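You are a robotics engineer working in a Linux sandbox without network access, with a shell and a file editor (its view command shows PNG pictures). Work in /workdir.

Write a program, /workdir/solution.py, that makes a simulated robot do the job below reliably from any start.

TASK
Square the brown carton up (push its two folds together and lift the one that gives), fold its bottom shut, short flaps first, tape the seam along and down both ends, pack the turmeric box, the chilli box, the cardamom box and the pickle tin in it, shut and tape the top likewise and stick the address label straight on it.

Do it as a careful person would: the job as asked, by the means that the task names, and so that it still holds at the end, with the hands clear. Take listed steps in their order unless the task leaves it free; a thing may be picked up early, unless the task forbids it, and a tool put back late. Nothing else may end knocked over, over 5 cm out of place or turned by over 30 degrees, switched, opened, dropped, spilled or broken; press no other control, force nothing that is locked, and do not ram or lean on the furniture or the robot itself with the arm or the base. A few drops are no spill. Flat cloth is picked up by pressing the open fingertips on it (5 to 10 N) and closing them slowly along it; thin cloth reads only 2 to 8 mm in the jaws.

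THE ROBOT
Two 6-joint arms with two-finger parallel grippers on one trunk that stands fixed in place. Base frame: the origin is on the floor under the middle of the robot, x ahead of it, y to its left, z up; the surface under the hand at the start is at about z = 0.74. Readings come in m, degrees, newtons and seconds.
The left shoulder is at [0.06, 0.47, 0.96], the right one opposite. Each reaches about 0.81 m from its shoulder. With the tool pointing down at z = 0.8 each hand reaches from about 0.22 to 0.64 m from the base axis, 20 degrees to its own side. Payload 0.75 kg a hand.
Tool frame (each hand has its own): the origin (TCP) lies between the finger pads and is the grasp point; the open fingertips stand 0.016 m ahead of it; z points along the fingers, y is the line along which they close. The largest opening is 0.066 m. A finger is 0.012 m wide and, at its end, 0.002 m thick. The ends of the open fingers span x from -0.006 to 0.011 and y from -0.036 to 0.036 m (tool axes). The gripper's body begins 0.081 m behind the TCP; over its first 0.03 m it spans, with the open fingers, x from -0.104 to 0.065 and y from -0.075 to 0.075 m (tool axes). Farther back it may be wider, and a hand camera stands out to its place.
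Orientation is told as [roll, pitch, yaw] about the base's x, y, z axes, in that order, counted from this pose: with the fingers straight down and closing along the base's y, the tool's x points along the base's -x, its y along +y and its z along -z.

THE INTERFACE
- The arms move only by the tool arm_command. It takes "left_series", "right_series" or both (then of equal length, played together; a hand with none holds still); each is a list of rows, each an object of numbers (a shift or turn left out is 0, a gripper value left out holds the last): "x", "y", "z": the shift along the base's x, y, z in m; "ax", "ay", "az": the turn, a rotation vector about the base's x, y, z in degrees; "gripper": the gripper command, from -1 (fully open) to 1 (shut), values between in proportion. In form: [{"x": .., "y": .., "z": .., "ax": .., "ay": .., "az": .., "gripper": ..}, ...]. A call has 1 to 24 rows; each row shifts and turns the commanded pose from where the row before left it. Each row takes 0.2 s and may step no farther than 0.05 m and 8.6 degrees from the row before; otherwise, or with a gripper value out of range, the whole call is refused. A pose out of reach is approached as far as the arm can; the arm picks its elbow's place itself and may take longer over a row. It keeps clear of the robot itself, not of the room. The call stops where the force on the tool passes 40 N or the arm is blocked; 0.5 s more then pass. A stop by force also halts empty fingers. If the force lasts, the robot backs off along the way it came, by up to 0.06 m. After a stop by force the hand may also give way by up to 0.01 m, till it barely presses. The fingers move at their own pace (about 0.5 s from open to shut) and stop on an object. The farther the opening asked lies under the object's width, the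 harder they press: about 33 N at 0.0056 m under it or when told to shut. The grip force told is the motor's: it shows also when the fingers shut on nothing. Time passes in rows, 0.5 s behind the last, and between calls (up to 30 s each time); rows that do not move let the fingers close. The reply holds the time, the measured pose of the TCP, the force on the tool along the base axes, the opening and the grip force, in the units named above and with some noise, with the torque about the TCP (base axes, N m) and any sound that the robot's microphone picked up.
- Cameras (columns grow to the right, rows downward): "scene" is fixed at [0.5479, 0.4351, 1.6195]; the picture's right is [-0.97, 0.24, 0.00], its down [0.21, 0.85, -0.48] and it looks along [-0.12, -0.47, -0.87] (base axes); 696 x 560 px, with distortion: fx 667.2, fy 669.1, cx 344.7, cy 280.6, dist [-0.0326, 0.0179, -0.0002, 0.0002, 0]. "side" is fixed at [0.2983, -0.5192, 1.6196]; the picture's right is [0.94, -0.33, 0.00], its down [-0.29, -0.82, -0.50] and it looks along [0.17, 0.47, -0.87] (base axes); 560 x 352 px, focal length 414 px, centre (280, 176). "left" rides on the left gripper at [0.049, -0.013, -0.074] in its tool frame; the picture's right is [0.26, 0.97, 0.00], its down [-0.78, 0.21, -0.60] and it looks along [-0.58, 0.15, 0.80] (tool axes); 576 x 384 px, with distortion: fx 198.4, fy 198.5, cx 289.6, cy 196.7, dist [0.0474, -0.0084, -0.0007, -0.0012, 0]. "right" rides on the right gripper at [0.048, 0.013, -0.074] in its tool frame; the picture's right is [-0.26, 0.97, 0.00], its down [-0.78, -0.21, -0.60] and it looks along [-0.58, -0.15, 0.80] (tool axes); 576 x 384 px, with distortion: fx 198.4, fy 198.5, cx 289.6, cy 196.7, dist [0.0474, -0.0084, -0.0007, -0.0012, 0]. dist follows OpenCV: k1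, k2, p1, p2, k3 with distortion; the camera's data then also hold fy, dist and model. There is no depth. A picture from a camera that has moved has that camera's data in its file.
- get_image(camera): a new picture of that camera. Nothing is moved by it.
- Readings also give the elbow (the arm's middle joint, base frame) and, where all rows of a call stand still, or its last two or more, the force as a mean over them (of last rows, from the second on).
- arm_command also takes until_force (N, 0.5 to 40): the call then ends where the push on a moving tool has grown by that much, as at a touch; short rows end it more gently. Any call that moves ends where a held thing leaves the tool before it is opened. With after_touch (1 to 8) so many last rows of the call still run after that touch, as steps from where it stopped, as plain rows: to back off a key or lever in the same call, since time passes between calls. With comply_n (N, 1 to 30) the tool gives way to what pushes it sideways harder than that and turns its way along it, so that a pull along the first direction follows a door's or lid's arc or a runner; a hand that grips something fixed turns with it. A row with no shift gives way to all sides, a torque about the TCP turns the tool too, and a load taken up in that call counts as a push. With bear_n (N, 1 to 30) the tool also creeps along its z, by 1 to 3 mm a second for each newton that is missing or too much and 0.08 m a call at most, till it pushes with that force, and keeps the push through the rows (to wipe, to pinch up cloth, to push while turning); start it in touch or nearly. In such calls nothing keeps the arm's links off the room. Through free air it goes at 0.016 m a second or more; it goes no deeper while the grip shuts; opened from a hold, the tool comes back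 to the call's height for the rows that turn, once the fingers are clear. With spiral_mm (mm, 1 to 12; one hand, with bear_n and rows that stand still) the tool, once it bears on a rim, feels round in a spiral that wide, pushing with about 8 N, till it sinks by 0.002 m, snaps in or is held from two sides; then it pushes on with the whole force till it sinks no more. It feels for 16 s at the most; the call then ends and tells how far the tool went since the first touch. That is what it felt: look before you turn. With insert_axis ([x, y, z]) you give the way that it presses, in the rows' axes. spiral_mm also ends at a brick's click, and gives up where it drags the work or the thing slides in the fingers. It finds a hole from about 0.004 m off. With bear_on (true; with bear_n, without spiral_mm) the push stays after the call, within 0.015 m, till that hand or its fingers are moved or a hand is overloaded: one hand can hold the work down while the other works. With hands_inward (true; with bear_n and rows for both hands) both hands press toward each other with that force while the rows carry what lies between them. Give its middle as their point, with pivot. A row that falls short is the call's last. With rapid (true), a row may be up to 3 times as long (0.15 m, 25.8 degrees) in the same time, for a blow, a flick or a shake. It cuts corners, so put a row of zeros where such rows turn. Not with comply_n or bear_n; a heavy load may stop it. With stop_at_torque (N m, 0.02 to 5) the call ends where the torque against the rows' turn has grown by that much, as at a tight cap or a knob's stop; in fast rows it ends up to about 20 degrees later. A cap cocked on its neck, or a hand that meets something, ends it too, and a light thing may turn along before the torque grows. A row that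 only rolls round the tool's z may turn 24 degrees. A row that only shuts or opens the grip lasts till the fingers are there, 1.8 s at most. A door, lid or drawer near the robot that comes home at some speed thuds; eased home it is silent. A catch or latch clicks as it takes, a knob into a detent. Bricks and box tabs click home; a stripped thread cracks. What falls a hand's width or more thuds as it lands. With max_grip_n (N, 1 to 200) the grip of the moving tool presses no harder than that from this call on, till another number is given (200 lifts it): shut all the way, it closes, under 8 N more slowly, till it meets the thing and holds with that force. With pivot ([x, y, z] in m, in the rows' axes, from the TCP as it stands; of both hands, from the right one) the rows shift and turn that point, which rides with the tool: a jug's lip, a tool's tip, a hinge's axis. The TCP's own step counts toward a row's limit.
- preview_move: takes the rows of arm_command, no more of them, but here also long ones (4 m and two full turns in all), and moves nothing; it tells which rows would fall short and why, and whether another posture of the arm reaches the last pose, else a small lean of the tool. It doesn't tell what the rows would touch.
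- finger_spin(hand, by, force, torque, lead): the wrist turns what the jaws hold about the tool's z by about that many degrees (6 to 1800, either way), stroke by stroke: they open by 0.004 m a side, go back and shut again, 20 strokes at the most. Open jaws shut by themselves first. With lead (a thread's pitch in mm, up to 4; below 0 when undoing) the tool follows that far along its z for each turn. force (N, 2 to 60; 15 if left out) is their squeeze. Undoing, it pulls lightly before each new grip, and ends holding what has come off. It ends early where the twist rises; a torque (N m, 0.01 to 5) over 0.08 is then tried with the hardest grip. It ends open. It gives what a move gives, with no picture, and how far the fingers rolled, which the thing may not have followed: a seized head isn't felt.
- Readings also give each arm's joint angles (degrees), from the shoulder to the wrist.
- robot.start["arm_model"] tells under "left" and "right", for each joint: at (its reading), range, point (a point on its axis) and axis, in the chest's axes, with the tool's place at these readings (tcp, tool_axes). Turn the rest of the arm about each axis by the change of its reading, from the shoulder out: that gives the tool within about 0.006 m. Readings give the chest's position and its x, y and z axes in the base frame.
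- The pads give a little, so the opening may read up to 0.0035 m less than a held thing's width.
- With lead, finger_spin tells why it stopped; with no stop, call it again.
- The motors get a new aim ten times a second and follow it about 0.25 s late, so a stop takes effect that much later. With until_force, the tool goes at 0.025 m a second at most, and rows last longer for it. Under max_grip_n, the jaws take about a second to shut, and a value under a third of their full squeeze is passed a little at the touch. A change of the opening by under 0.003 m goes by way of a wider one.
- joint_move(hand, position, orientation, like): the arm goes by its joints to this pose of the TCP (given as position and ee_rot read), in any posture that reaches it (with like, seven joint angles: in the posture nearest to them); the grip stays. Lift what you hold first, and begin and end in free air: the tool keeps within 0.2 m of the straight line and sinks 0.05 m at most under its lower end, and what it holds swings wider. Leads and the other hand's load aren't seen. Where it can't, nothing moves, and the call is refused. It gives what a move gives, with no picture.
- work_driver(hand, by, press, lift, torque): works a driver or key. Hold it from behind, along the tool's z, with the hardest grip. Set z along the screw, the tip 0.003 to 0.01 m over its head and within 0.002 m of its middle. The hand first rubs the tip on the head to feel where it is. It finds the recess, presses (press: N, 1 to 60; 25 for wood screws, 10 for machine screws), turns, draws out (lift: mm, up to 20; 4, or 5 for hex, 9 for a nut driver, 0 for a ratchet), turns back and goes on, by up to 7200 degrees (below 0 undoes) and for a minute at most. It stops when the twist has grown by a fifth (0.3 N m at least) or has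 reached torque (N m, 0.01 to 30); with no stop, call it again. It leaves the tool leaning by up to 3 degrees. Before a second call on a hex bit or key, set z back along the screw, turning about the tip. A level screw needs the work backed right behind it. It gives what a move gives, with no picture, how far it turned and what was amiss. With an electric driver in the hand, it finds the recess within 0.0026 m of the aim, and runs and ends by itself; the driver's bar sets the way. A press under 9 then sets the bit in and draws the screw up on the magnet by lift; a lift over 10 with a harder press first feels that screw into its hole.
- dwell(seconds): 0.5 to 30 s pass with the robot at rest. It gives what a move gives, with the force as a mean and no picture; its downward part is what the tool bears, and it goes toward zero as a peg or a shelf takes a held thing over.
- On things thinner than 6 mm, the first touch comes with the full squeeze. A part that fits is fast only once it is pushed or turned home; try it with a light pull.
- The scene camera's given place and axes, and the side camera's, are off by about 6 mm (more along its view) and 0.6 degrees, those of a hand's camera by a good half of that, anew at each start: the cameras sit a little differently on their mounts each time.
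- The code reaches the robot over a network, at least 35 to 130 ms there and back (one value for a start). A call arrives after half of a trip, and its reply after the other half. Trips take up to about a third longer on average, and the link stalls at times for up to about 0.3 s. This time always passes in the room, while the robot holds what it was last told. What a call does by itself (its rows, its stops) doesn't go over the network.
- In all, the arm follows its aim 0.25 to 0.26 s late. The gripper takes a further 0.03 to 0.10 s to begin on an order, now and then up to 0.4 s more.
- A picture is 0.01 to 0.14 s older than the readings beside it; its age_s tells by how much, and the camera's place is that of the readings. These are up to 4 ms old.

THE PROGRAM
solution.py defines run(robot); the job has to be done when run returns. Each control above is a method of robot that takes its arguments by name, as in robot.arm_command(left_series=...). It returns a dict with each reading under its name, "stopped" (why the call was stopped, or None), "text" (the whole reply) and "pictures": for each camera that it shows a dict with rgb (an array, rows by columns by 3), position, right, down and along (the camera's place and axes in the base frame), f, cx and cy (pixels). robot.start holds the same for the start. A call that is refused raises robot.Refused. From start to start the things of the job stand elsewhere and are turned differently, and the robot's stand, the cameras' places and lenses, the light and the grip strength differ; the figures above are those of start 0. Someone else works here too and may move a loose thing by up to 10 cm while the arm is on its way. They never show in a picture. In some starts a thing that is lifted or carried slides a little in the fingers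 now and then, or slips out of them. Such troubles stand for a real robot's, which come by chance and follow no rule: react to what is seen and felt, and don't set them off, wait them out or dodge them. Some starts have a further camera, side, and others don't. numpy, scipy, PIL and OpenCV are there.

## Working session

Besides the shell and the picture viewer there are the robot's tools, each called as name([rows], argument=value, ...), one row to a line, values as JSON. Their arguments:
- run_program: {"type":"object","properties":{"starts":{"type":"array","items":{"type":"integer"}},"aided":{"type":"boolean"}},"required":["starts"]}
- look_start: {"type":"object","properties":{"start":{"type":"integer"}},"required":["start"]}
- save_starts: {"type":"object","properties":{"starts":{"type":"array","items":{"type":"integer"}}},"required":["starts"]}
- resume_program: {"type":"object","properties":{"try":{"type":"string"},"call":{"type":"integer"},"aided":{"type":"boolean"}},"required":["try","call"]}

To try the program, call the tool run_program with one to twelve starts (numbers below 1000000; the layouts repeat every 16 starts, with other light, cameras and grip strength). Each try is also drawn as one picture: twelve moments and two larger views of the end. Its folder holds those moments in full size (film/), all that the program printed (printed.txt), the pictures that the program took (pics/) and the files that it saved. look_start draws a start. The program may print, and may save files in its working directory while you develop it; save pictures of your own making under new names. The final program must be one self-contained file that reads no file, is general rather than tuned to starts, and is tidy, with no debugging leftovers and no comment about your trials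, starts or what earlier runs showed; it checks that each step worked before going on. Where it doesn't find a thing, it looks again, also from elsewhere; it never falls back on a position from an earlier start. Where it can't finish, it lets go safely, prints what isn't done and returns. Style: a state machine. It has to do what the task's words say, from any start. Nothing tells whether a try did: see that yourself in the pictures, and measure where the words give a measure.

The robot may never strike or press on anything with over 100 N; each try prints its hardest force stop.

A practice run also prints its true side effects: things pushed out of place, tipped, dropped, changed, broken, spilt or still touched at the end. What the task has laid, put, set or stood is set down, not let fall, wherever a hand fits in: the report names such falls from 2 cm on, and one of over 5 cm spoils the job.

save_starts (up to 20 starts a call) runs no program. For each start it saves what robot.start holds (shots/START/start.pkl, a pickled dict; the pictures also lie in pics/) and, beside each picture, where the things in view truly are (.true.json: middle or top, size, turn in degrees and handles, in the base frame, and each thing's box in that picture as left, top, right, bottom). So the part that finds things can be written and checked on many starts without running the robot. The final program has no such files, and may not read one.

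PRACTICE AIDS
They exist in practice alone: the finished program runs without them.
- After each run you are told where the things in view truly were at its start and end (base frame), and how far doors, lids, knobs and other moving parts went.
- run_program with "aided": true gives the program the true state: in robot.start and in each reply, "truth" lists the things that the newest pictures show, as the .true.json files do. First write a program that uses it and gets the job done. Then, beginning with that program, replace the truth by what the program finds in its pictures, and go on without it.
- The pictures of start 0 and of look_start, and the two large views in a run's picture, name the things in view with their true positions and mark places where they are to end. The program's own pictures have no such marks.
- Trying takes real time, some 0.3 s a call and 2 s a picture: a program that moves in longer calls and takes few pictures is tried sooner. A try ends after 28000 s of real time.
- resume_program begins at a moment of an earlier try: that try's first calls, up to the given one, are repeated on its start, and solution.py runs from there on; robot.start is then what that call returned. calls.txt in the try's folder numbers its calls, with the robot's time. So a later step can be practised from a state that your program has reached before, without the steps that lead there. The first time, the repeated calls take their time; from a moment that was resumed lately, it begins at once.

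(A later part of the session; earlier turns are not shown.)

```bash
cd /workdir; ls runs/072_start51/film runs/072_start51/pics | head -150 | tr '\n' ' '; cat src/30_things.py | sed -n 1,302p
```

```text
runs/072_start51/film: 00_0s.png 01_30s.png 02_64s.png 03_97s.png 04_130s.png 05_160s.png 06_225s.png 07_296s.png 08_356s.png 09_394s.png 10_425s.png 11_449s.png  runs/072_start51/pics: 000_left.json 000_left.png 000_right.json 000_right.png 000_scene.json 000_scene.png 000_side.json 000_side.png 002_left.json 002_left.png 003_right.json 003_right.png 004_scene.json 004_scene.png 005_side.json 005_side.png 009_left.json 009_left.png 010_right.json 010_right.png 014_left.json 014_left.png 015_right.json 015_right.png 017_left.json 017_left.png 018_right.json 018_right.png 020_scene.json 020_scene.png 021_side.json 021_side.png 025_left.json 025_left.png 026_right.json 026_right.png 031_left.json 031_left.png 032_right.json 032_right.png 034_left.json 034_left.png 035_right.json 035_right.png 036_scene.json 036_scene.png 037_side.json 037_side.png 041_left.json 041_left.png 042_right.json 042_right.png 045_left.json 045_left.png 046_right.json 046_right.png 050_scene.json 050_scene.png 051_side.json 051_side.png 055_left.json 055_left.png 056_scene.json 056_scene.png 057_side.json 057_side.png 061_left.json 061_left.png 062_right.json 062_right.png 063_scene.json 063_scene.png 064_side.json 064_side.png 069_left.json 069_left.png 070_scene.json 070_scene.png 071_side.json 071_side.png 086_left.json 086_left.png 087_scene.json 087_scene.png 088_side.json 088_side.png 107_left.json 107_left.png 108_right.json 108_right.png 109_scene.json 109_scene.png 110_side.json 110_side.png 114_left.json 114_left.png 115_right.json 115_right.png 116_scene.json 116_scene.png 117_side.json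 117_side.png 124_left.json 124_left.png 125_right.json 125_right.png 126_scene.json 126_scene.png 127_side.json 127_side.png 145_left.json 145_left.png 146_right.json 146_right.png 147_scene.json 147_scene.png 148_side.json 148_side.png 150_left.json 150_left.png 151_right.json 151_right.png 153_left.json 153_left.png 154_right.json 154_right.png 156_left.json 156_left.png 157_right.json 157_right.png 158_scene.json 158_scene.png 159_side.json 159_side.png 161_scene.json # ---------------------------------------------------------------- things

TABLE = 0.74
Table = namedtuple("Table", "height near left")  # with the x of its near edge and the y of its left one


@dataclass
class Thing:
    """Something on the table. Its `solids` are coloured shapes to know it by, the most telling one first."""
    x: float
    y: float
    yaw: float
    table: float

    YAWS = range(-48, 49, 12)  # to try in a search
    AREA = (0.24, 0.74), (-0.25, 0.55)  # to search in
    PERIOD = 180  # of its yaw
    spread = (0.02, 0.02, 15)  # of its values, from one look to the next

    @property
    def values(self):
        return vec(self.x, self.y, self.yaw)

    def with_values(self, values):
        return replace(self, x=values[0], y=values[1], yaw=values[2])

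    @property
    def foot(self):
        return vec(self.x, self.y, self.table)

    def become(self, other):
        """Take on what was seen; gives how far that moves it."""
        moved = norm(other.foot - self.foot) + abs(np.radians(other.yaw - self.yaw)) * self.patch()[1].half.max()
        vars(self).update(vars(other))
        return moved

    def forms(self):
        """What it may look like after a mishap."""
        return [self]

    def surroundings(self):
        """The area in which it may turn up after it has been seen."""
        return self.AREA

    def patch(self):
        """The colour and the rough shape to search for."""
        return self.solids()[0]

    def boxes(self):
        """What the arms have to keep clear of."""
        return [box for _, box in self.solids()]


class Flat(Thing):
    """The flat carton, from the middle of the fold that lies on the table; `yaw` points to its top flaps."""
    AREA = (0.24, 0.76), (-0.72, 0.3)
    LONG, SHORT, HALF_HEIGHT = 0.24, 0.17, 0.1365
    corner = 2.0  # how far its outer folds are open

    @property
    def along(self):
        return heading(self.yaw + 90)

    def at(self, along, ahead, up):
        return self.foot + UP * up + self.along * along + heading(self.yaw) * ahead

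    def forms(self):
        place = self.x, self.y, wrap(self.yaw, 180), self.table
        return [Flat(*place), Carton(*place)] + [Tube(*place, corner) for corner in (15, 35, 55, 75, 90)]

    def patch(self):
        overhang, half = self.SHORT * cos(self.corner), self.SHORT / 2 * sin(self.corner) + 0.004
        return "card", Box(self.at((self.LONG - overhang) / 2, 0, half), about_z(self.yaw),
                           vec(self.HALF_HEIGHT, (self.LONG + overhang) / 2, half))

    def solids(self):
        """Each wall, and the strip that its two flaps make."""
        side, ahead = self.SHORT * (UP * sin(self.corner) - self.along * cos(self.corner)), heading(self.yaw)
        folds = [self.at(0, 0, 0.004), self.at(self.LONG, 0, 0.004)]
        folds, found = folds + [fold + side for fold in folds[::-1]], []
        for start, end, half in zip(folds, folds[1:] + folds, (0.0515, 0.0475) * 2):
            axes = np.column_stack([ahead, unit(end - start), np.cross(ahead, unit(end - start))])
            wall = Box((start + end) / 2 - axes[:, 2] * 0.002, axes, vec(half, norm(end - start) / 2, Carton.BOARD / 2))
            found += [("card", wall), ("card", wall._replace(half=wall.half + vec(Carton.FLAP, -Carton.BOARD, 0)))]
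        return found


@dataclass
class Tube(Flat):
    """The opened carton, lying on a long wall."""
    corner: float = 90.0

    spread = Thing.spread + (10,)

    @property
    def values(self):
        return vec(self.x, self.y, self.yaw, self.corner)

    def with_values(self, values):
        return replace(super().with_values(values), corner=values[3])


@dataclass
class Carton(Thing):
    """The standing carton.

    `along` runs down the seam to the end on the robot's left, `across` to the
    far side; `rim` is the height of the upper short flaps' folds.
    """
    upright: bool = False  # on its shut bottom, not on its open top flaps
    corner: float = 90.0  # the angle in the near left corner
    flaps: np.ndarray = field(default_factory=lambda: np.zeros(4))  # how far left, right, near and far are folded in

    LENGTH, WIDTH, DEPTH, FLAP, BOARD = 0.244, 0.174, 0.094, 0.085, 0.0035
    STEP = 0.004  # the long flaps fold this much beyond the short ones
    YAWS, AREA = range(-80, 100, 20), Flat.AREA
    # Where the flaps come to rest if they are let go at each stage of shutting.
    STAGES = (45, 55, 0, 0), (45, 90, 0, 0), (82, 90, 35, 0), (82, 90, 35, 35), (86, 90, 54, 54), (90, 90, 90, 90)

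    @property
    def values(self):
        return vec(self.x, self.y, self.yaw, self.corner, *np.where(self.flaps < 10, 0, self.flaps))

    @property
    def spread(self):
        return Thing.spread + (6, *np.where(self.flaps < 10, 1.5, 8))  # uncreased flaps stand straight

    def with_values(self, values):
        return replace(super().with_values(values), corner=values[3], flaps=np.array(values[4:]))

    @property
    def rim(self):
        return self.table + self.DEPTH + self.STEP + (self.BOARD / 2 if self.upright else self.FLAP)

    @property
    def along(self):
        return heading(self.yaw + 90)

    @property
    def across(self):
        return heading(self.yaw)

    def at(self, along, across, up):
        return vec(self.x, self.y, self.rim + up) + self.along * along + heading(self.yaw + self.corner - 90) * across

    @property
    def taped(self):
        """Whether the long flaps lie flat, as they do by themselves only under tape."""
        return self.flaps[2:].max() > 78

    def forms(self):
        if not self.upright and self.flaps.max() < 20:
            return [self] + Flat(self.x, self.y, 0, self.table).forms()
        return [self] + [replace(self, flaps=vec(*flaps)) for flaps in self.STAGES]

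    def patch(self):
        half = (self.rim - self.table) / 2
        return "card", Box(self.foot + UP * half, about_z(self.yaw), vec(self.WIDTH / 2, self.LENGTH / 2, half))

    def solids(self):
        """The floor, the four walls, down to the table, and the four upper flaps."""
        walls, flaps = [Box(self.foot + UP * self.BOARD, about_z(self.yaw), vec(0.085, 0.118, self.BOARD / 2))], []
        ends = heading(self.yaw + self.corner)
        for middle, outwards, width, angle in zip(
                (self.at(self.LENGTH / 2, 0, 0), self.at(-self.LENGTH / 2, 0, 0),
                 self.at(0, -self.WIDTH / 2, self.STEP), self.at(0, self.WIDTH / 2, self.STEP)),
                (ends, -ends, -self.across, self.across), (self.WIDTH, self.WIDTH, self.LENGTH, self.LENGTH),
                self.flaps):
            axes, height = about_z(bearing(outwards)), middle[2] - self.table
            walls.append(Box(middle - UP * height / 2, axes, vec(self.BOARD, width, height) / 2))
            axes = axes @ about_y(-angle)
            flaps.append(Box(middle + axes[:, 2] * self.FLAP / 2, axes,
                             vec(self.BOARD, width - 3 * self.BOARD, self.FLAP) / 2))
        return [("card", panel) for panel in walls + flaps]


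class Gun(Thing):
    """The tape gun, from its handle. Its axes run to the nose, to the roll's side, and along the roller."""
    YAWS, AREA, PERIOD = range(-45, 61, 15), ((0.3, 0.85), (-0.85, -0.25)), 360
    ROLLER, GRIP, WEIGHT = vec(0.2355, -0.0325, 0), vec(0.048, 0, -0.007), 4.0
    PARTS = (("red", (0.132, 0.0263, 0.025), (0.0373, 0.0373, 0.001), 24),
             ("red", (0.0076, 0, 0), (0.0647, 0.0098, 0.0147), 4),
             ("tape", (0.132, 0.0263, 0), (0.0528, 0.0528, 0.0248), 24),
             ("tape", ROLLER, (0.012, 0.012, 0.0248), 12))
    BALLS = np.array([(-0.05, 0, 0, 0.025), (0, 0, 0, 0.025), (0.132, 0.0275, 0, 0.056), (0.225, -0.025, 0, 0.028)])

    @property
    def frame(self):
        return Frame(self.foot + UP * 0.029, about_z(self.yaw))

    @classmethod
    def in_jaws(cls, values):
        """Its frame in tool axes, where it has slid and turned by these values since it was gripped."""
        axes = turn(values[3:]) @ np.diag([1.0, -1, -1])
        return Frame(values[:3] - axes @ cls.GRIP, axes)

    def solids(self, frame=None):
        frame = frame or self.frame
        return [(kind, Box(frame.at(middle), frame.axes, vec(*half), sides)) for kind, middle, half, sides in self.PARTS]

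    def boxes(self):
        nose = Box(self.frame.at((0.17, -0.012, 0)), self.frame.axes, vec(0.08, 0.033, 0.029))
        return [box for _, box in self.solids()[-3:-1]] + [nose]


@dataclass
class FallenGun(Gun):
    """The tape gun after it has slipped from the jaws."""
    roll: int = 0  # about its handle

    YAWS, AREA = range(0, 360, 15), ((0.2, 0.9), (-0.95, -0.2))
    LIES = {0: (0.029, 0), 180: (0.021, 4), -90: (0.032, 21), 90: (0.017, 7)}  # the handle's height and slope at each roll

    @property
    def frame(self):
        height, slope = self.LIES[self.roll]
        return Frame(self.foot + UP * height, about_z(self.yaw) @ about_y(-slope) @ turn(AHEAD * self.roll))

    def forms(self):
        return [replace(self, roll=roll) for roll in self.LIES]

    def patch(self):
        kind, handle = self.solids()[-3]
        return kind, handle._replace(axes=about_z(self.yaw))

    def solids(self, frame=None):
        """Its hub counts only where it faces up."""
        return super().solids(frame)[bool(self.roll):]


GOODS = {"turmeric box": ("yellow", (0.09, 0.05, 0.034)), "chilli box": ("red", (0.09, 0.05, 0.034)),
         "cardamom box": ("green", (0.075, 0.045, 0.03)), "pickle tin": ("tin", (0.056, 0.056, 0.042))}

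# How a good is gripped: tilted along it, tilted across it, rolled about the fingers, and how far behind its middle.
Hold = namedtuple("Hold", "tilt aside roll behind", defaults=(0, 0, 0.0))


@dataclass
class Good(Thing):
    """A thing to be packed; the jaws take it across its second size."""
    name: str
    lie: tuple = (0, 1, 2)  # which of its sizes run along it, across it and up
    fallen: bool = False  # from the jaws

    YAWS, ROUNDING = range(0, 180, 15), 0.00045
    LIES = (0, 1, 2), (0, 2, 1), (1, 2, 0)

    @property
    def size(self):
        return np.take(GOODS[self.name][1], self.lie)

    @property
    def round(self):
        return self.size[0] == self.size[1]

    @property
    def grip_height(self):
        return max(0.025, self.size[2] - 0.025)

    def forms(self):
        return [replace(self, lie=lie) for lie in self.LIES] if self.fallen else [self]

    def surroundings(self):
        reach = 0.3 if self.fallen else 0.17
        return [(middle - reach, middle + reach) for middle in (self.x, self.y)]

    def solids(self):
        kind, size = GOODS[self.name]
        axes = about_z(0 if self.round else self.yaw) @ np.eye(3)[list(self.lie)]
        return [(kind, Box(self.foot + UP * self.size[2] / 2, axes, vec(*size) / 2 - self.ROUNDING,
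                           24 if kind == "tin" else 4))]

    def balls(self):
        middle = self.foot + UP * self.size[2] / 2
        reach = heading(self.yaw) * (self.size[0] - self.size[1] * 0.9) / 2
        return np.array([(*(middle + reach * k), self.size[1] * 0.55) for k in (-1, 0, 1)])

    def turns(self):
        """The same good under each yaw that it looks the same in."""
        return [replace(self, yaw=self.yaw + a) for a in range(0, 360, 30 if self.round else 180)]

    def grasp(self, hold, lift=0.0, opening=None):
        towards = heading(self.yaw)
        axes = turn(towards * hold.aside) @ leaning(towards, hold.tilt) @ about_z(hold.roll)
        tcp = self.foot + UP * (self.grip_height + lift) - towards * hold.behind
        return Goal(tcp + axes @ FINGERTIP, axes, opening)


class Feeder(Thing):
    """The label feeder, from the label's middle; `yaw` points away from the label's free end."""
    LABEL, HEIGHT = vec(0.115, 0.077, 0.0002), 0.0755
    AREA = (0.4, 0.82), (-0.25, 0.55)

    def solids(self):
        return [("paper", Box(self.foot + UP * self.HEIGHT, about_z(self.yaw), self.LABEL / 2))]

    def boxes(self):
        axes = about_z(self.yaw)
        return [Box(self.foot + axes @ vec(ahead, 0, self.HEIGHT / 2), axes, vec(*size, self.HEIGHT) / 2)
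                for ahead, size in ((0, self.LABEL[:2]), (0.026, (0.118, 0.12)))]
```

View /workdir/runs/072_start51/film.png

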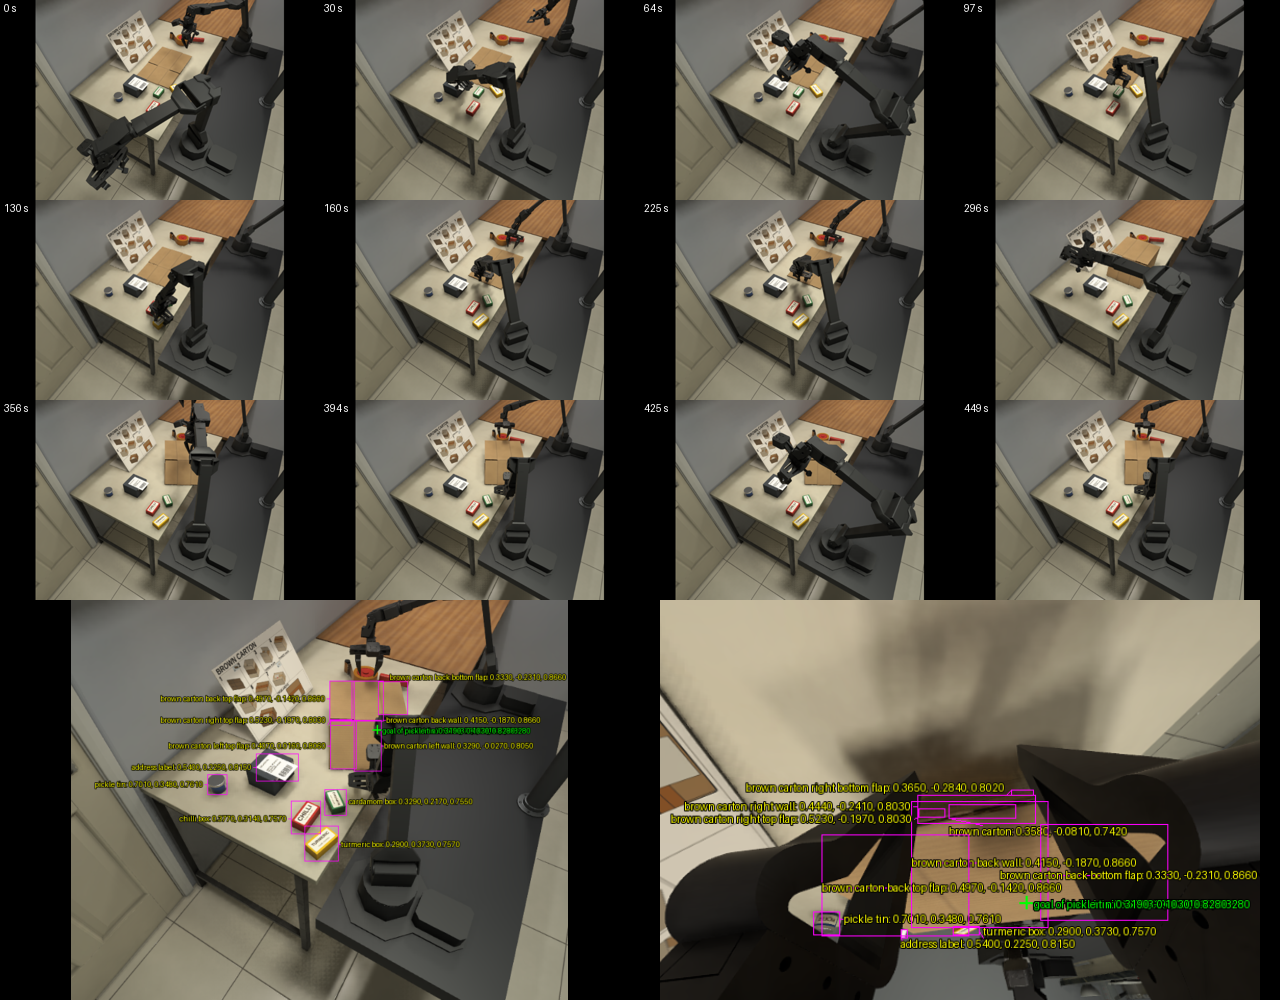

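```bash
cd /workdir; for r in runs/072_* runs/068_* runs/064_*; do echo -n "$r: "; grep -m4 "open_flat" $r/log.txt >/dev/null; grep "m .* open_flat" $r/log.txt | sed -n 4p | cut -c24-170 | tr '\n' ' '; grep -m1 -o "corner [0-9.]* sup.*lw=[0-9]*" $r/log.txt | sed 's/sup.*lw/lw/'; done
```

```text
runs/072_start47:  | l (378 -2 758) e(11 11 0) F[-5 11 14] w49.7 q5=28 T0.47 | r (455 -392 823) e(15 -29 8) F[0 -12 2] w49.9 q5=55 T-0.16 corner 72.0 lw=71
runs/072_start48: | l (437 54 747) e(17 21 -11) F[2 11 2] w49.7 q5=43 T0.21 | r (428 -343 818) e(5 -18 3) F[7 -8 0] w49.9 q5=48 T-0.13 corner 72.4 lw=72
runs/072_start49: | l (409 -28 746) e(19 23 -11) F[2 11 2] w49.9 q5=32 T0.27 | r (395 -427 815) e(6 -18 1) F[0 -10 0] w50.2 q5=49 T-0.12 corner 73.5 lw=73
runs/072_start50: | l (411 -23 747) e(15 21 -11) F[-1 11 4] w50.1 q5=33 T0.24 | r (427 -421 820) e(12 -20 6) F[-1 -9 0] w50.3 q5=52 T-0.14 corner 74.6 lw=74
runs/072_start51:  | l (438 77 761) e(10 11 2) F[-2 8 13] w50.6 q5=46 T1.04 | r (431 -332 812) e(12 -42 -3) F[5 -21 -2] w50.3 q5=43 T-0.66 corner 60.4 lw=60
runs/072_start52:  | l (445 16 747) e(15 23 -10) F[-1 11 3] w49.8 q5=42 T0.28 | r (414 -384 815) e(5 -20 1) F[4 -10 0] w49.7 q5=46 T-0.14 corner 75.3 lw=74
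runs/072_start53:  | l (424 -24 748) e(21 23 -9) F[2 10 3] w49.9 q5=44 T0.24 | r (360 -414 818) e(10 -14 3) F[2 -10 -1] w50.5 q5=40 T0.01 corner 72.4 lw=72
runs/072_start54:  | l (389 97 746) e(4 18 -12) F[2 8 2] w49.7 q5=36 T0.26 | r (455 -296 814) e(8 -23 -1) F[8 -9 1] w50.2 q5=52 T-0.28 corner 73.1 lw=73
runs/072_start55:  | l (458 16 747) e(19 28 -10) F[1 11 3] w49.8 q5=50 T0.26 | r (370 -374 817) e(6 -13 3) F[4 -10 1] w49.9 q5=39 T-0.11 corner 74.4 lw=74
runs/072_start57:  | l (383 -59 749) e(18 20 -9) F[1 13 6] w50.2 q5=31 T0.29 | r (373 -457 822) e(9 -21 6) F[-2 -12 0] w49.8 q5=50 T-0.02 corner 74.8 lw=74
runs/072_start59: | l (399 52 758) e(16 18 -1) F[-4 16 11] w50.1 q5=39 T0.67 | r (379 -345 819) e(11 -22 3) F[3 -13 2] w50.1 q5=39 T-0.00 corner 72.5 lw=72
runs/072_start61:  | l (474 -2 764) e(13 14 6) F[5 4 8] w50.0 q5=43 T1.17 | r (464 -415 815) e(10 -42 -1) F[2 -16 -2] w49.8 q5=52 T-0.45 corner 73.6 lw=73
runs/068_start28:  | l (389 -66 744) e(20 20 -11) F[2 9 2] w50.3 q5=32 T0.28 | r (366 -461 815) e(7 -19 3) F[-1 -10 0] w49.7 q5=45 T-0.13 corner 71.9 lw=71
runs/068_start29: | l (474 -4 765) e(15 13 6) F[4 5 9] w50.0 q5=42 T0.73 | r (460 -403 819) e(6 -29 3) F[1 -12 1] w50.0 q5=52 T-0.26 corner 72.0 lw=72
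runs/068_start30: | l (390 -42 747) e(3 13 -12) F[0 7 2] w49.6 q5=22 T0.17 | r (499 -424 820) e(9 -27 4) F[0 -9 0] w49.6 q5=66 T-0.19 corner 71.7 lw=71
runs/068_start31: | l (381 2 758) e(13 15 -1) F[-3 12 13] w49.8 q5=28 T0.58 | r (448 -389 818) e(8 -27 2) F[0 -12 2] w49.9 q5=56 T-0.23 corner 72.6 lw=72
runs/068_start32: | l (439 55 747) e(14 25 -11) F[2 10 2] w49.6 q5=43 T0.18 | r (433 -343 817) e(9 -17 2) F[7 -9 -1] w49.9 q5=48 T-0.12 corner 70.8 lw=71
runs/068_start33:  | l (404 -27 749) e(14 22 -8) F[1 9 4] w50.0 q5=32 T0.28 | r (402 -427 817) e(10 -21 3) F[2 -10 0] w50.2 q5=49 T-0.09 corner 74.6 lw=74
runs/068_start34: | l (414 -27 746) e(13 19 -11) F[1 10 4] w50.0 q5=33 T0.23 | r (421 -424 817) e(7 -21 3) F[1 -9 0] w49.8 q5=52 T0.05 corner 72.3 lw=72
runs/068_start36:  | l (451 16 746) e(21 25 -11) F[4 8 1] w49.9 q5=42 T0.30 | r (412 -383 813) e(4 -18 -1) F[6 -10 1] w50.1 q5=45 T-0.21 corner 72.7 lw=72
runs/068_start39: | l (455 24 745) e(25 33 -12) F[4 12 0] w49.9 q5=46 T0.39 | r (377 -380 815) e(8 -20 1) F[4 -14 -2] w50.1 q5=40 T-0.17 corner 72.5 lw=72
runs/068_start43: | l (383 56 756) e(18 21 -3) F[1 13 11] w49.3 q5=37 T0.72 | r (386 -344 816) e(9 -22 0) F[6 -12 2] w49.7 q5=41 T-0.23 corner 71.7 lw=71
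runs/068_start56:  | l (365 -51 760) e(0 1 1) F[1 -2 2] w49.9 q5=35 T-0.09 | r (355 -412 822) e(2 -3 5) F[0 0 -4] w49.9 q5=44 T0.07 corner 75.2 lw=75
runs/068_start58: | l (366 -39 747) e(6 16 -12) F[-1 10 4] w50.1 q5=23 T0.22 | r (432 -429 822) e(10 -23 6) F[0 -11 0] w50.1 q5=55 T-0.12 corner 72.9 lw=73
runs/064_start16: | l (434 52 746) e(11 20 -12) F[1 9 2] w49.7 q5=43 T0.24 | r (431 -346 815) e(7 -20 1) F[7 -8 0] w50.1 q5=49 T-0.13 corner 71.7 lw=71
runs/064_start17: | l (420 -23 747) e(20 25 -10) F[3 9 2] w49.8 q5=36 T0.32 | r (393 -422 819) e(9 -18 4) F[-1 -11 -1] w49.9 q5=47 T-0.08 corner 75.1 lw=74
runs/064_start18: | l (441 -25 755) e(19 21 -3) F[2 9 7] w49.9 q5=39 T0.44 | r (415 -422 820) e(9 -19 5) F[-1 -9 0] w49.9 q5=48 T0.00 corner 72.6 lw=72
runs/064_start19:  | l (455 67 754) e(13 20 -5) F[2 9 5] w49.9 q5=51 T0.64 | r (399 -324 819) e(9 -19 3) F[4 -11 2] w50.0 q5=37 T-0.15 corner 71.9 lw=71
runs/064_start20:  | l (485 43 745) e(16 28 -11) F[1 11 1] w50.1 q5=46 T0.30 | r (454 -368 813) e(8 -27 -1) F[7 -12 -2] w49.7 q5=47 T-0.14 corner 72.5 lw=72
runs/064_start21: | l (441 2 746) e(26 32 -12) F[2 11 0] w49.7 q5=45 T0.34 | r (369 -402 816) e(6 -19 2) F[5 -12 -1] w50.1 q5=40 T0.03 corner 70.6 lw=70
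runs/064_start22: | l (373 75 746) e(6 17 -12) F[0 12 6] w49.7 q5=35 T0.30 | r (435 -318 819) e(14 -24 5) F[8 -10 2] w50.0 q5=50 T-0.29 corner 72.4 lw=72
runs/064_start23: | l (463 15 749) e(23 27 -8) F[2 11 1] w50.1 q5=50 T0.21 | r (373 -375 817) e(5 -13 3) F[4 -10 1] w50.4 q5=40 T-0.04 corner 76.6 lw=76
runs/064_start24:  | l (387 -30 748) e(24 23 -12) F[2 12 2] w50.0 q5=33 T0.37 | r (361 -430 818) e(6 -20 1) F[-1 -12 2] w49.9 q5=44 T-0.05 corner 74.8 lw=75
runs/064_start25:  | l (381 -65 751) e(16 20 -8) F[1 10 6] w49.8 q5=28 T0.23 | r (395 -461 824) e(10 -20 8) F[2 -12 1] w50.0 q5=54 T-0.03 corner 72.6 lw=72
runs/064_start26: | l (362 -55 761) e(1 1 2) F[1 -3 4] w49.9 q5=25 T-0.09 | r (425 -411 819) e(2 -4 3) F[-1 1 -4] w50.1 q5=56 T0.04 corner 73.1 lw=73
runs/064_start27: | l (389 53 756) e(13 18 -2) F[-1 14 12] w49.4 q5=37 T0.77 | r (383 -345 819) e(9 -22 4) F[5 -14 4] w50.3 q5=41 T-0.37 corner 72.6 lw=72
```

```bash
cd /workdir; cat src/20_arms.py
```

```text
# ---------------------------------------------------------------- arms

WIDE = 0.066
FINGERTIP = vec(0.002, 0, 0.016)
PLATFORM = Box(vec(0, 0, 0.6), np.eye(3), vec(0.17, 0.7, 0.23))


class Goal(namedtuple("Goal", "place axes opening push", defaults=(None, None, None, NONE))):
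    """Where an arm's working point is to go and the force it is to exert there; what is left out stays as it is."""

    def shifted(self, shift):
        return self._replace(place=self.place + shift)

    def pushing(self, force):
        return self._replace(push=force)


class Arm:
    """Kinematics of one arm, and what it was last told.

    True joint angles are the readings plus `offset`. Moves are planned in true
    angles and sent as the poses that the robot would read there.
    """
    ELBOW, FOREARM, HAND = vec(0.05955, 0, 0.3), 0.3, 0.1997
    LOW = vec(-170, -99, 33, -169, -100, -169)
    HIGH = vec(170, 65, 165, 169, 121, 169)
    OFFSET_SPREAD = vec(1.3, 0.6, 0.6, 2.7, 2.7, 2.7)
    FRICTION = vec(0.15, 0.85, 0.45, 0.05, 0.15, 0.15)  # how far each joint trails its aim
    STIFFNESS = np.radians(vec(50, 250, 227, 78, 60, 12))  # N m per degree

    def __init__(self, name):
        self.name = name
        self.sign = 1 if name == "right" else -1
        self.shoulder = vec(0.06, -0.47 * self.sign, 0.96)
        self.offset = np.zeros(6)
        self.trailing = np.zeros(6)
        self.point, self.push = FINGERTIP, NONE
        self.reading = self.width = self.aim = self.told = None
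        self.hold(None)

    def hold(self, thing, weight=0.0, balls=()):
        """Note what the hand holds, with balls round it in tool axes."""
        self.held, self.weight, self.load = thing, weight, np.reshape(balls, (-1, 4))

    def chain(self, q):
        """Elbow, wrist, TCP and tool axes."""
        upper = about_z(self.sign * q[0]) @ about_y(q[1])
        fore = upper @ about_y(q[2])
        axes = fore @ about_z(self.sign * q[3]) @ about_y(q[4]) @ about_z(self.sign * q[5])
        elbow = self.shoulder + upper @ self.ELBOW
        wrist = elbow + fore[:, 2] * self.FOREARM
        return elbow, wrist, wrist + axes[:, 2] * self.HAND, axes

    def pose(self, q):
        _, _, tcp, axes = self.chain(q)
        return Goal(tcp + axes @ self.point, axes)

    def postures(self, goal):
        """The joint angles, within their limits, that reach the goal."""
        wrist = goal.place - goal.axes @ (self.point + UP * self.HAND) - self.shoulder
        upper = norm(self.ELBOW)
        crook = np.degrees(np.arctan2(self.ELBOW[0], self.ELBOW[2]))
        c = (wrist @ wrist - upper ** 2 - self.FOREARM ** 2) / (2 * upper * self.FOREARM)
        if abs(c) > 1:
            return []
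        bend = np.degrees(np.arccos(c))
        lift = np.degrees(np.arctan2(norm(wrist[:2]), wrist[2])
                          - np.arctan2(self.FOREARM * sin(bend), upper + self.FOREARM * c))
        m = (about_z(bearing(wrist)) @ about_y(lift + bend)).T @ goal.axes
        pitch = np.degrees(np.arccos(np.clip(m[2, 2], -1, 1)))
        found = [vec(self.sign * bearing(wrist), lift - crook, bend + crook, self.sign * bearing(s * m[:, 2]),
                     s * pitch, self.sign * bearing(s * vec(-m[2, 0], m[2, 1]))) for s in (1, -1)]
        return [q for q in found if np.all((q - self.offset > self.LOW) & (q - self.offset < self.HIGH))]

    def follow(self, q, goal):
        """The posture for a goal near the pose at q, or None."""
        found = [p for p in self.postures(goal) if np.abs(p - q).max() < 60]
        return found[0] if found else None

    def balls(self, q, opening):
        """Balls round the fingers, hand, load and forearm."""
        elbow, wrist, tcp, axes = self.chain(q)
        hand = np.vstack([hand_balls(opening), self.load])
        hand[:, :3] = tcp + hand[:, :3] @ axes.T
        return np.vstack([hand, np.c_[np.linspace(wrist, elbow, 7), np.full(7, 0.035)]])

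    def room_along(self, path, boxes, bend=18, fitting=np.any):
        """The least gap to the boxes at the path's goals, in the best posture; -1 where it is out of reach."""
        def room(q):
            gaps = []
            for goal in path:
                q = self.follow(q, goal)
                if q is None or abs(q[4]) < bend:
                    return -1
                gaps.append(clearance(self.balls(q, path[0].opening or WIDE), boxes))
            return min(gaps)
        return max(map(room, filter(fitting, self.postures(path[0]))), default=-1)

    def first_possible(self, paths, boxes=()):
        """The first of the paths that the arm can follow from where it is, clear of any boxes.

        The robot keeps off its platform by the angles that it reads, so there those count too.
        """
        def clear(q):
            return (clearance(self.balls(q, self.width), boxes) > 0.004
                    and clearance(self.balls(q - self.offset, self.width), [PLATFORM]) > 0.011)
        for path in paths:
            rows = plan_lines({self: path}, {self: self.aim})
            if rows and (not boxes or all(clear(row[self][0]) for row in rows)):
                return path
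        raise Trouble("the %s arm does not reach" % self.name)

    def strain(self, q):
        """How far the joints yield to the push and to the load's weight."""
        def work(angles):
            _, _, tcp, axes = self.chain(angles)
            return (tcp + axes @ self.point) @ self.push + (tcp + axes @ self.point * 0.4)[2] * self.weight
        return np.degrees([work(q + d) - work(q - d) for d in np.eye(6) / 2]) / self.STIFFNESS

    @property
    def goal(self):
        return self.pose(self.aim)._replace(push=self.push)

    @property
    def hand(self):
        return Frame(*self.chain(self.reading + self.offset)[2:])

    @property
    def now(self):
        return self.pose(self.reading + self.offset)

    def by(self, shift, opening=None):
        return Goal(self.goal.place + shift, None, opening)

    def back(self, distance, opening=None):
        return self.by(-self.goal.axes[:, 2] * distance, opening)

    def settle(self):
        """Take the readings as what the arm is being told; right only where it presses on nothing."""
        self.push = NONE
        self.told = self.chain(self.reading + self.FRICTION * self.trailing + self.strain(self.reading))[2:]

    def row(self, q, opening, push=NONE):
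        """The row of arm_command that takes the arm on to the true angles q."""
        before = self.aim + self.strain(self.aim)
        self.aim, self.push = q, push
        q = q + self.strain(q)
        self.trailing = np.clip(self.trailing + (q - before) / 0.15, -1, 1)
        tcp, axes = self.chain(q - self.offset + self.FRICTION * self.trailing)[2:]
        shift, twist = tcp - self.told[0], rotvec(axes @ self.told[1].T)
        shift *= 0.0499 / max(0.0499, norm(shift))
        twist *= 8.55 / max(8.55, norm(twist))
        self.told = self.told[0] + shift, turn(twist) @ self.told[1]
        row = dict(zip(("x", "y", "z", "ax", "ay", "az"), map(float, np.r_[shift, twist])))
        if opening is not None:
            row["gripper"] = float(np.clip(1 - 2 * opening / WIDE, -1, 1))
        return row


def hand_balls(opening):
    half = opening / 2
    side = [(x, half + r, z, r) for z, r, xs in ((0.012, 0.003, (-0.003, 0.008)), (-0.005, 0.004, (-0.008, 0.01)),
                                                 (-0.025, 0.007, (-0.011, 0.012)), (-0.05, 0.011, (-0.017, 0.017)))
            for x in xs] + [(0, 0.058, -0.095, 0.017), (0, 0.03, -0.095, 0.022)]
    middle = [(0.054, 0.013, -0.087, 0.012), (0.054, -0.013, -0.087, 0.012), (-0.081, 0, -0.105, 0.027),
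              (-0.045, 0, -0.12, 0.02), (0, 0, -0.115, 0.033), (0, 0, -0.155, 0.033)]
    return np.array(side + [(x, -y, z, r) for x, y, z, r in side] + middle)


def between(start, end, part):
    return Goal(start.place + (end.place - start.place) * part,
                turn(rotvec(end.axes @ start.axes.T) * part) @ start.axes, end.opening,
                start.push + (end.push - start.push) * part)


def completed(goal, before):
    if goal.place is None:
        goal = goal._replace(place=before.place, push=before.push)
    return goal._replace(axes=before.axes) if goal.axes is None else goal


def carried(goal, middle, *stages):
    """The goals of a hand on a thing that makes each (shift, turn about its middle) in turn."""
    path = [goal]
    for shift, twist in stages:
        count = int(norm(twist) / 6) + 1
        part = turn(twist / count)
        for _ in range(count):
            place, axes, _, push = path[-1]
            path.append(Goal(middle + part @ (place - middle) + shift / count, part @ axes, None, part @ push))
            middle = middle + shift / count
    return path[1:]


def plan_lines(paths, starts, step=0.035):
    """Rows of {arm: (angles, opening)} along straight lines through the goals, the arms in step.

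    Gives None where a line leaves the arm's reach.
    """
    rows, q, pushes = [], dict(starts), {arm: arm.push for arm in paths}
    for k in range(max(map(len, paths.values()))):
        legs = {}
        for arm, path in paths.items():
            start = arm.pose(q[arm])._replace(push=pushes[arm])
            legs[arm] = start, completed(path[k] if k < len(path) else Goal(), start)
            pushes[arm] = legs[arm][1].push
        count = 1.0
        for arm, (start, end) in legs.items():
            length, angle = norm(end.place - start.place), norm(rotvec(end.axes @ start.axes.T))
            count = max(count, length / step, angle / 7, (length + np.radians(angle) * norm(arm.point)) / 0.04,
                        norm(end.push - start.push) / 3)
        done, stride = 0.0, 1 / np.ceil(count)
        while done < 1 - 1e-6:
            for share in (1, 1 / 2, 1 / 4, 1 / 8, 1 / 16):
                part = min(1.0, done + stride * share)
                new = {arm: arm.follow(q[arm], between(*legs[arm], part)) for arm in paths}
                if all(p is not None and np.abs(p - q[arm]).max() < 12 for arm, p in new.items()):
                    break
            else:
                return None
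            done, q = part, new
            rows.append({arm: (q[arm], *between(*legs[arm], part)[2:]) for arm in paths})
    return rows


def plan_swing(arm, postures):
    """Joint angles, row by row, straight from each posture to the next."""
    rows = []
    for start, end in zip(postures, postures[1:]):
        poses = [arm.chain(q)[2:] for q in np.linspace(start, end, 9)]
        pace = max(max(norm(b[0] - a[0]) / 0.042, norm(rotvec(b[1] @ a[1].T)) / 7.5) for a, b in zip(poses, poses[1:]))
        rows += list(np.linspace(start, end, int(max(8 * pace, np.abs(end - start).max() / 11)) + 2)[1:])
    return rows


class Body:
    """Both arms, moved through the robot's controls."""
    REST = vec(5, -35, 105, 0, 80, 0)

    def __init__(self, robot, obstacles):
        self.robot = robot
        self.obstacles = obstacles
        self.left, self.right = self.arms = Arm("left"), Arm("right")
        self.heard = ""
        self.take(robot.start)
        for arm in self.arms:
            self.start_afresh(arm)

    def take(self, reply):
        for arm in self.arms:
            arm.reading = np.delete(np.asarray(reply[arm.name + "_joint angles"], float), 2)
            arm.width = reply[arm.name + "_gripper_width"]
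        self.time = reply["t"]
        self.heard += str(reply.get("heard") or "")

    @staticmethod
    def start_afresh(arm):
        arm.settle()
        arm.aim = arm.reading + arm.offset

    def play(self, rows, **options):
        """Send planned rows; tells whether they ran to their end."""
        for first in range(0, len(rows), 24):
            part, began = rows[first:first + 24], self.time
            series = {arm.name + "_series": [arm.row(*row[arm]) for row in part] for arm in part[0]}
            reply = self.robot.arm_command(**series, **options)
            self.take(reply)
            if reply["stopped"] or self.time - began < 0.2 * len(part):
                for arm in part[0]:
                    self.start_afresh(arm)
                return False
        return True

    def move(self, left=None, right=None, step=0.035, may_stop=False, **options):
        """Go along straight lines through a goal, or a list of goals, for either hand."""
        paths = {arm: [path] if isinstance(path, Goal) else path
                 for arm, path in zip(self.arms, (left, right)) if path is not None}
        rows = plan_lines(paths, {arm: arm.aim for arm in paths}, step)
        if rows is None:
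            raise Trouble("a move leads out of reach")
        ended = self.play(rows, **options)
        if not ended and not may_stop:
            raise Trouble("a move was stopped")
        return ended

    def move_one(self, arm, path, **options):
        return self.move(**{arm.name: path}, **options)

    def retreat(self, arm, *paths):
        """Follow the first of these paths that is in reach, as far as it goes."""
        self.move_one(arm, arm.first_possible([*paths, [arm.by(NONE)]]), step=0.015, may_stop=True)

    def correct(self, *arms):
        """In free air, take out what the hands have come to rest beside their goals."""
        for _ in range(2):
            off = [arm for arm in arms if norm(arm.now.place - arm.goal.place) > 0.0025]
            for arm in arms:
                arm.settle()
            if not off:
                return
            goals = {arm.name: arm.goal for arm in off}
            for arm in off:
                self.start_afresh(arm)
            self.move(**goals)

    def room(self, arm, q, opening):
        """How near the arm in this posture comes to things or to the other arm."""
        other = self.right if arm is self.left else self.left
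        mine, theirs = arm.balls(q, opening), other.balls(other.aim, other.width)
        gaps = np.linalg.norm(mine[:, None, :3] - theirs[:, :3], axis=2) - mine[:, 3:] - theirs[:, 3]
        return min(clearance(mine, self.obstacles()), float(gaps.min()) - 0.015)

    def free_way(self, arm, end, opening):
        """Joint angles, row by row, of the shortest way to a posture that keeps clear, if need be back and up first."""
        def ways_out(q):
            place, axes = arm.pose(q)[:2]
            inwards, back = unit((arm.shoulder - place) * vec(1, 1, 0)), -axes[:, 2] * 0.06

            def moved(shift):
                near = (arm.follow(q, Goal(place + shift + inwards * nearer, axes)) for nearer in (0, 0.05, 0.1))
                return next((p for p in near if p is not None), q + vec(0, -110 * shift[2], 0, 0, 0, 0))
            return [[q], [q, moved(back)]] + [way for up in (0.06, 0.13, 0.22) for way in
                                              ([q, moved(UP * up)], [q, moved(back), moved(back + UP * up)])]

        @lru_cache(maxsize=None)
        def spare_between(*postures):
            """The room beyond what is wanted, which is the more the farther the hand is from both ends."""
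            spare = 1.0
            for q in plan_swing(arm, np.array(postures)):
                room = self.room(arm, q, opening) / (2 if abs(q[4]) < 14 else 1)
                wanted = min(0.04, *(there + norm(arm.pose(q).place - place) / 6 for place, there in ends))
                spare = min(spare, room - wanted if room > least else -1)
            return spare
        ends = [(arm.pose(q).place, self.room(arm, q, opening)) for q in (arm.aim, end)]
        least, best = min(0.01, *(there for _, there in ends)) - 0.005, (-1, None)
        ways = [out + middle + home[::-1] for out, middle, home in product(ways_out(arm.aim), ([], [self.REST]), ways_out(end))]
        for way in sorted(ways, key=lambda postures: np.linalg.norm(np.diff(postures, axis=0), axis=1).sum()):
            spare = min(spare_between(tuple(a), tuple(b)) for a, b in zip(way, way[1:]))
            if spare > best[0] + 0.002:
                best = spare, way
            if spare > -0.005:
                break
        if best[1] is None:
            raise Trouble("no free way for the %s arm" % arm.name)
        return plan_swing(arm, best[1])

    def swing(self, arm, end, opening=None):
        """Go through free air to a posture."""
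        way = self.free_way(arm, end, max(arm.width, opening or 0))
        bent = np.array([abs(q[4] - arm.offset[4]) > 14 for q in way])
        for rows in np.split(way, np.flatnonzero(np.diff(bent)) + 1):
            if abs(rows[0][4] - arm.offset[4]) <= 14:
                self.by_joints(arm, rows[-1])
            elif not self.play([{arm: (q, opening)} for q in rows]):
                raise Trouble("the %s arm was stopped on its way" % arm.name)
        arm.settle()

    def swing_both(self, *ends):
        """Take both arms at once, in an upward bow, to postures high over the table and each on its own side."""
        count = max(len(plan_swing(arm, [arm.aim, end])) for arm, end in zip(self.arms, ends))
        bow = vec(0, -min(count * 0.6, 12), 0, 0, 0, 0)
        rows = [{arm: (arm.aim + (end - arm.aim) * part + bow * sin(180 * part), None if arm.held else WIDE)
                 for arm, end in zip(self.arms, ends)} for part in np.linspace(0, 1, int(count * 1.2) + 2)[1:]]
        if not self.play(rows + rows[-1:]):
            raise Trouble("an arm was stopped on its way")

    def by_joints(self, arm, q):
        """Go straight to a posture by the joints, as the wrist must where it is nearly stretched."""
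        tcp, axes = arm.chain(q - arm.offset)[2:]
        told = Rotation.from_matrix(axes @ np.diag([-1.0, 1, -1])).as_euler("xyz", degrees=True)
        self.take(self.robot.joint_move(hand=arm.name, position=tcp.tolist(), orientation=told.tolist(),
                                        like=np.insert(q - arm.offset, 2, 0).tolist()))
        arm.aim, arm.told = q, (tcp, axes)

    def choose(self, arm, paths, touching, fitting=np.any):
        """The first path, with its starting posture, that keeps the wrist bent and meets nothing but `touching`.

        Failing that, the one that comes nearest to it; None if none can be followed.
        """
        best, boxes = None, self.obstacles(touching, "table")
        for path in paths:
            for q in sorted(filter(fitting, arm.postures(path[0])), key=lambda p: np.abs(p - arm.aim).sum()):
                postures = [row[arm][0] for row in plan_lines({arm: path}, {arm: q}) or ()]
                room = min((clearance(arm.balls(p, path[0].opening or arm.width), boxes) for p in postures), default=-1)
                if room > -0.016:
                    lack = max(18 - min(abs(p[4]) for p in postures), 0) + max(0.004 - room, 0) * 3000
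                    if not lack:
                        return path, q
                    if best is None or lack < best[0] - 1:
                        best = lack, path, q
        return best and best[1:]

    def approach(self, arm, paths, touching="carton", fitting=np.any):
        """Go through free air to the start of the best of these paths, and give that path."""
        chosen = self.choose(arm, paths, touching, fitting)
        if not chosen:
            raise Trouble("the %s arm has no way to the %s" % (arm.name, touching))
        path, q = chosen
        self.swing(arm, q, path[0].opening)
        self.correct(arm)
        return path

    def rest(self, *arms):
        for arm in arms:
            if np.abs(arm.aim - self.REST).max() > 10:
                self.swing(arm, self.REST)
```

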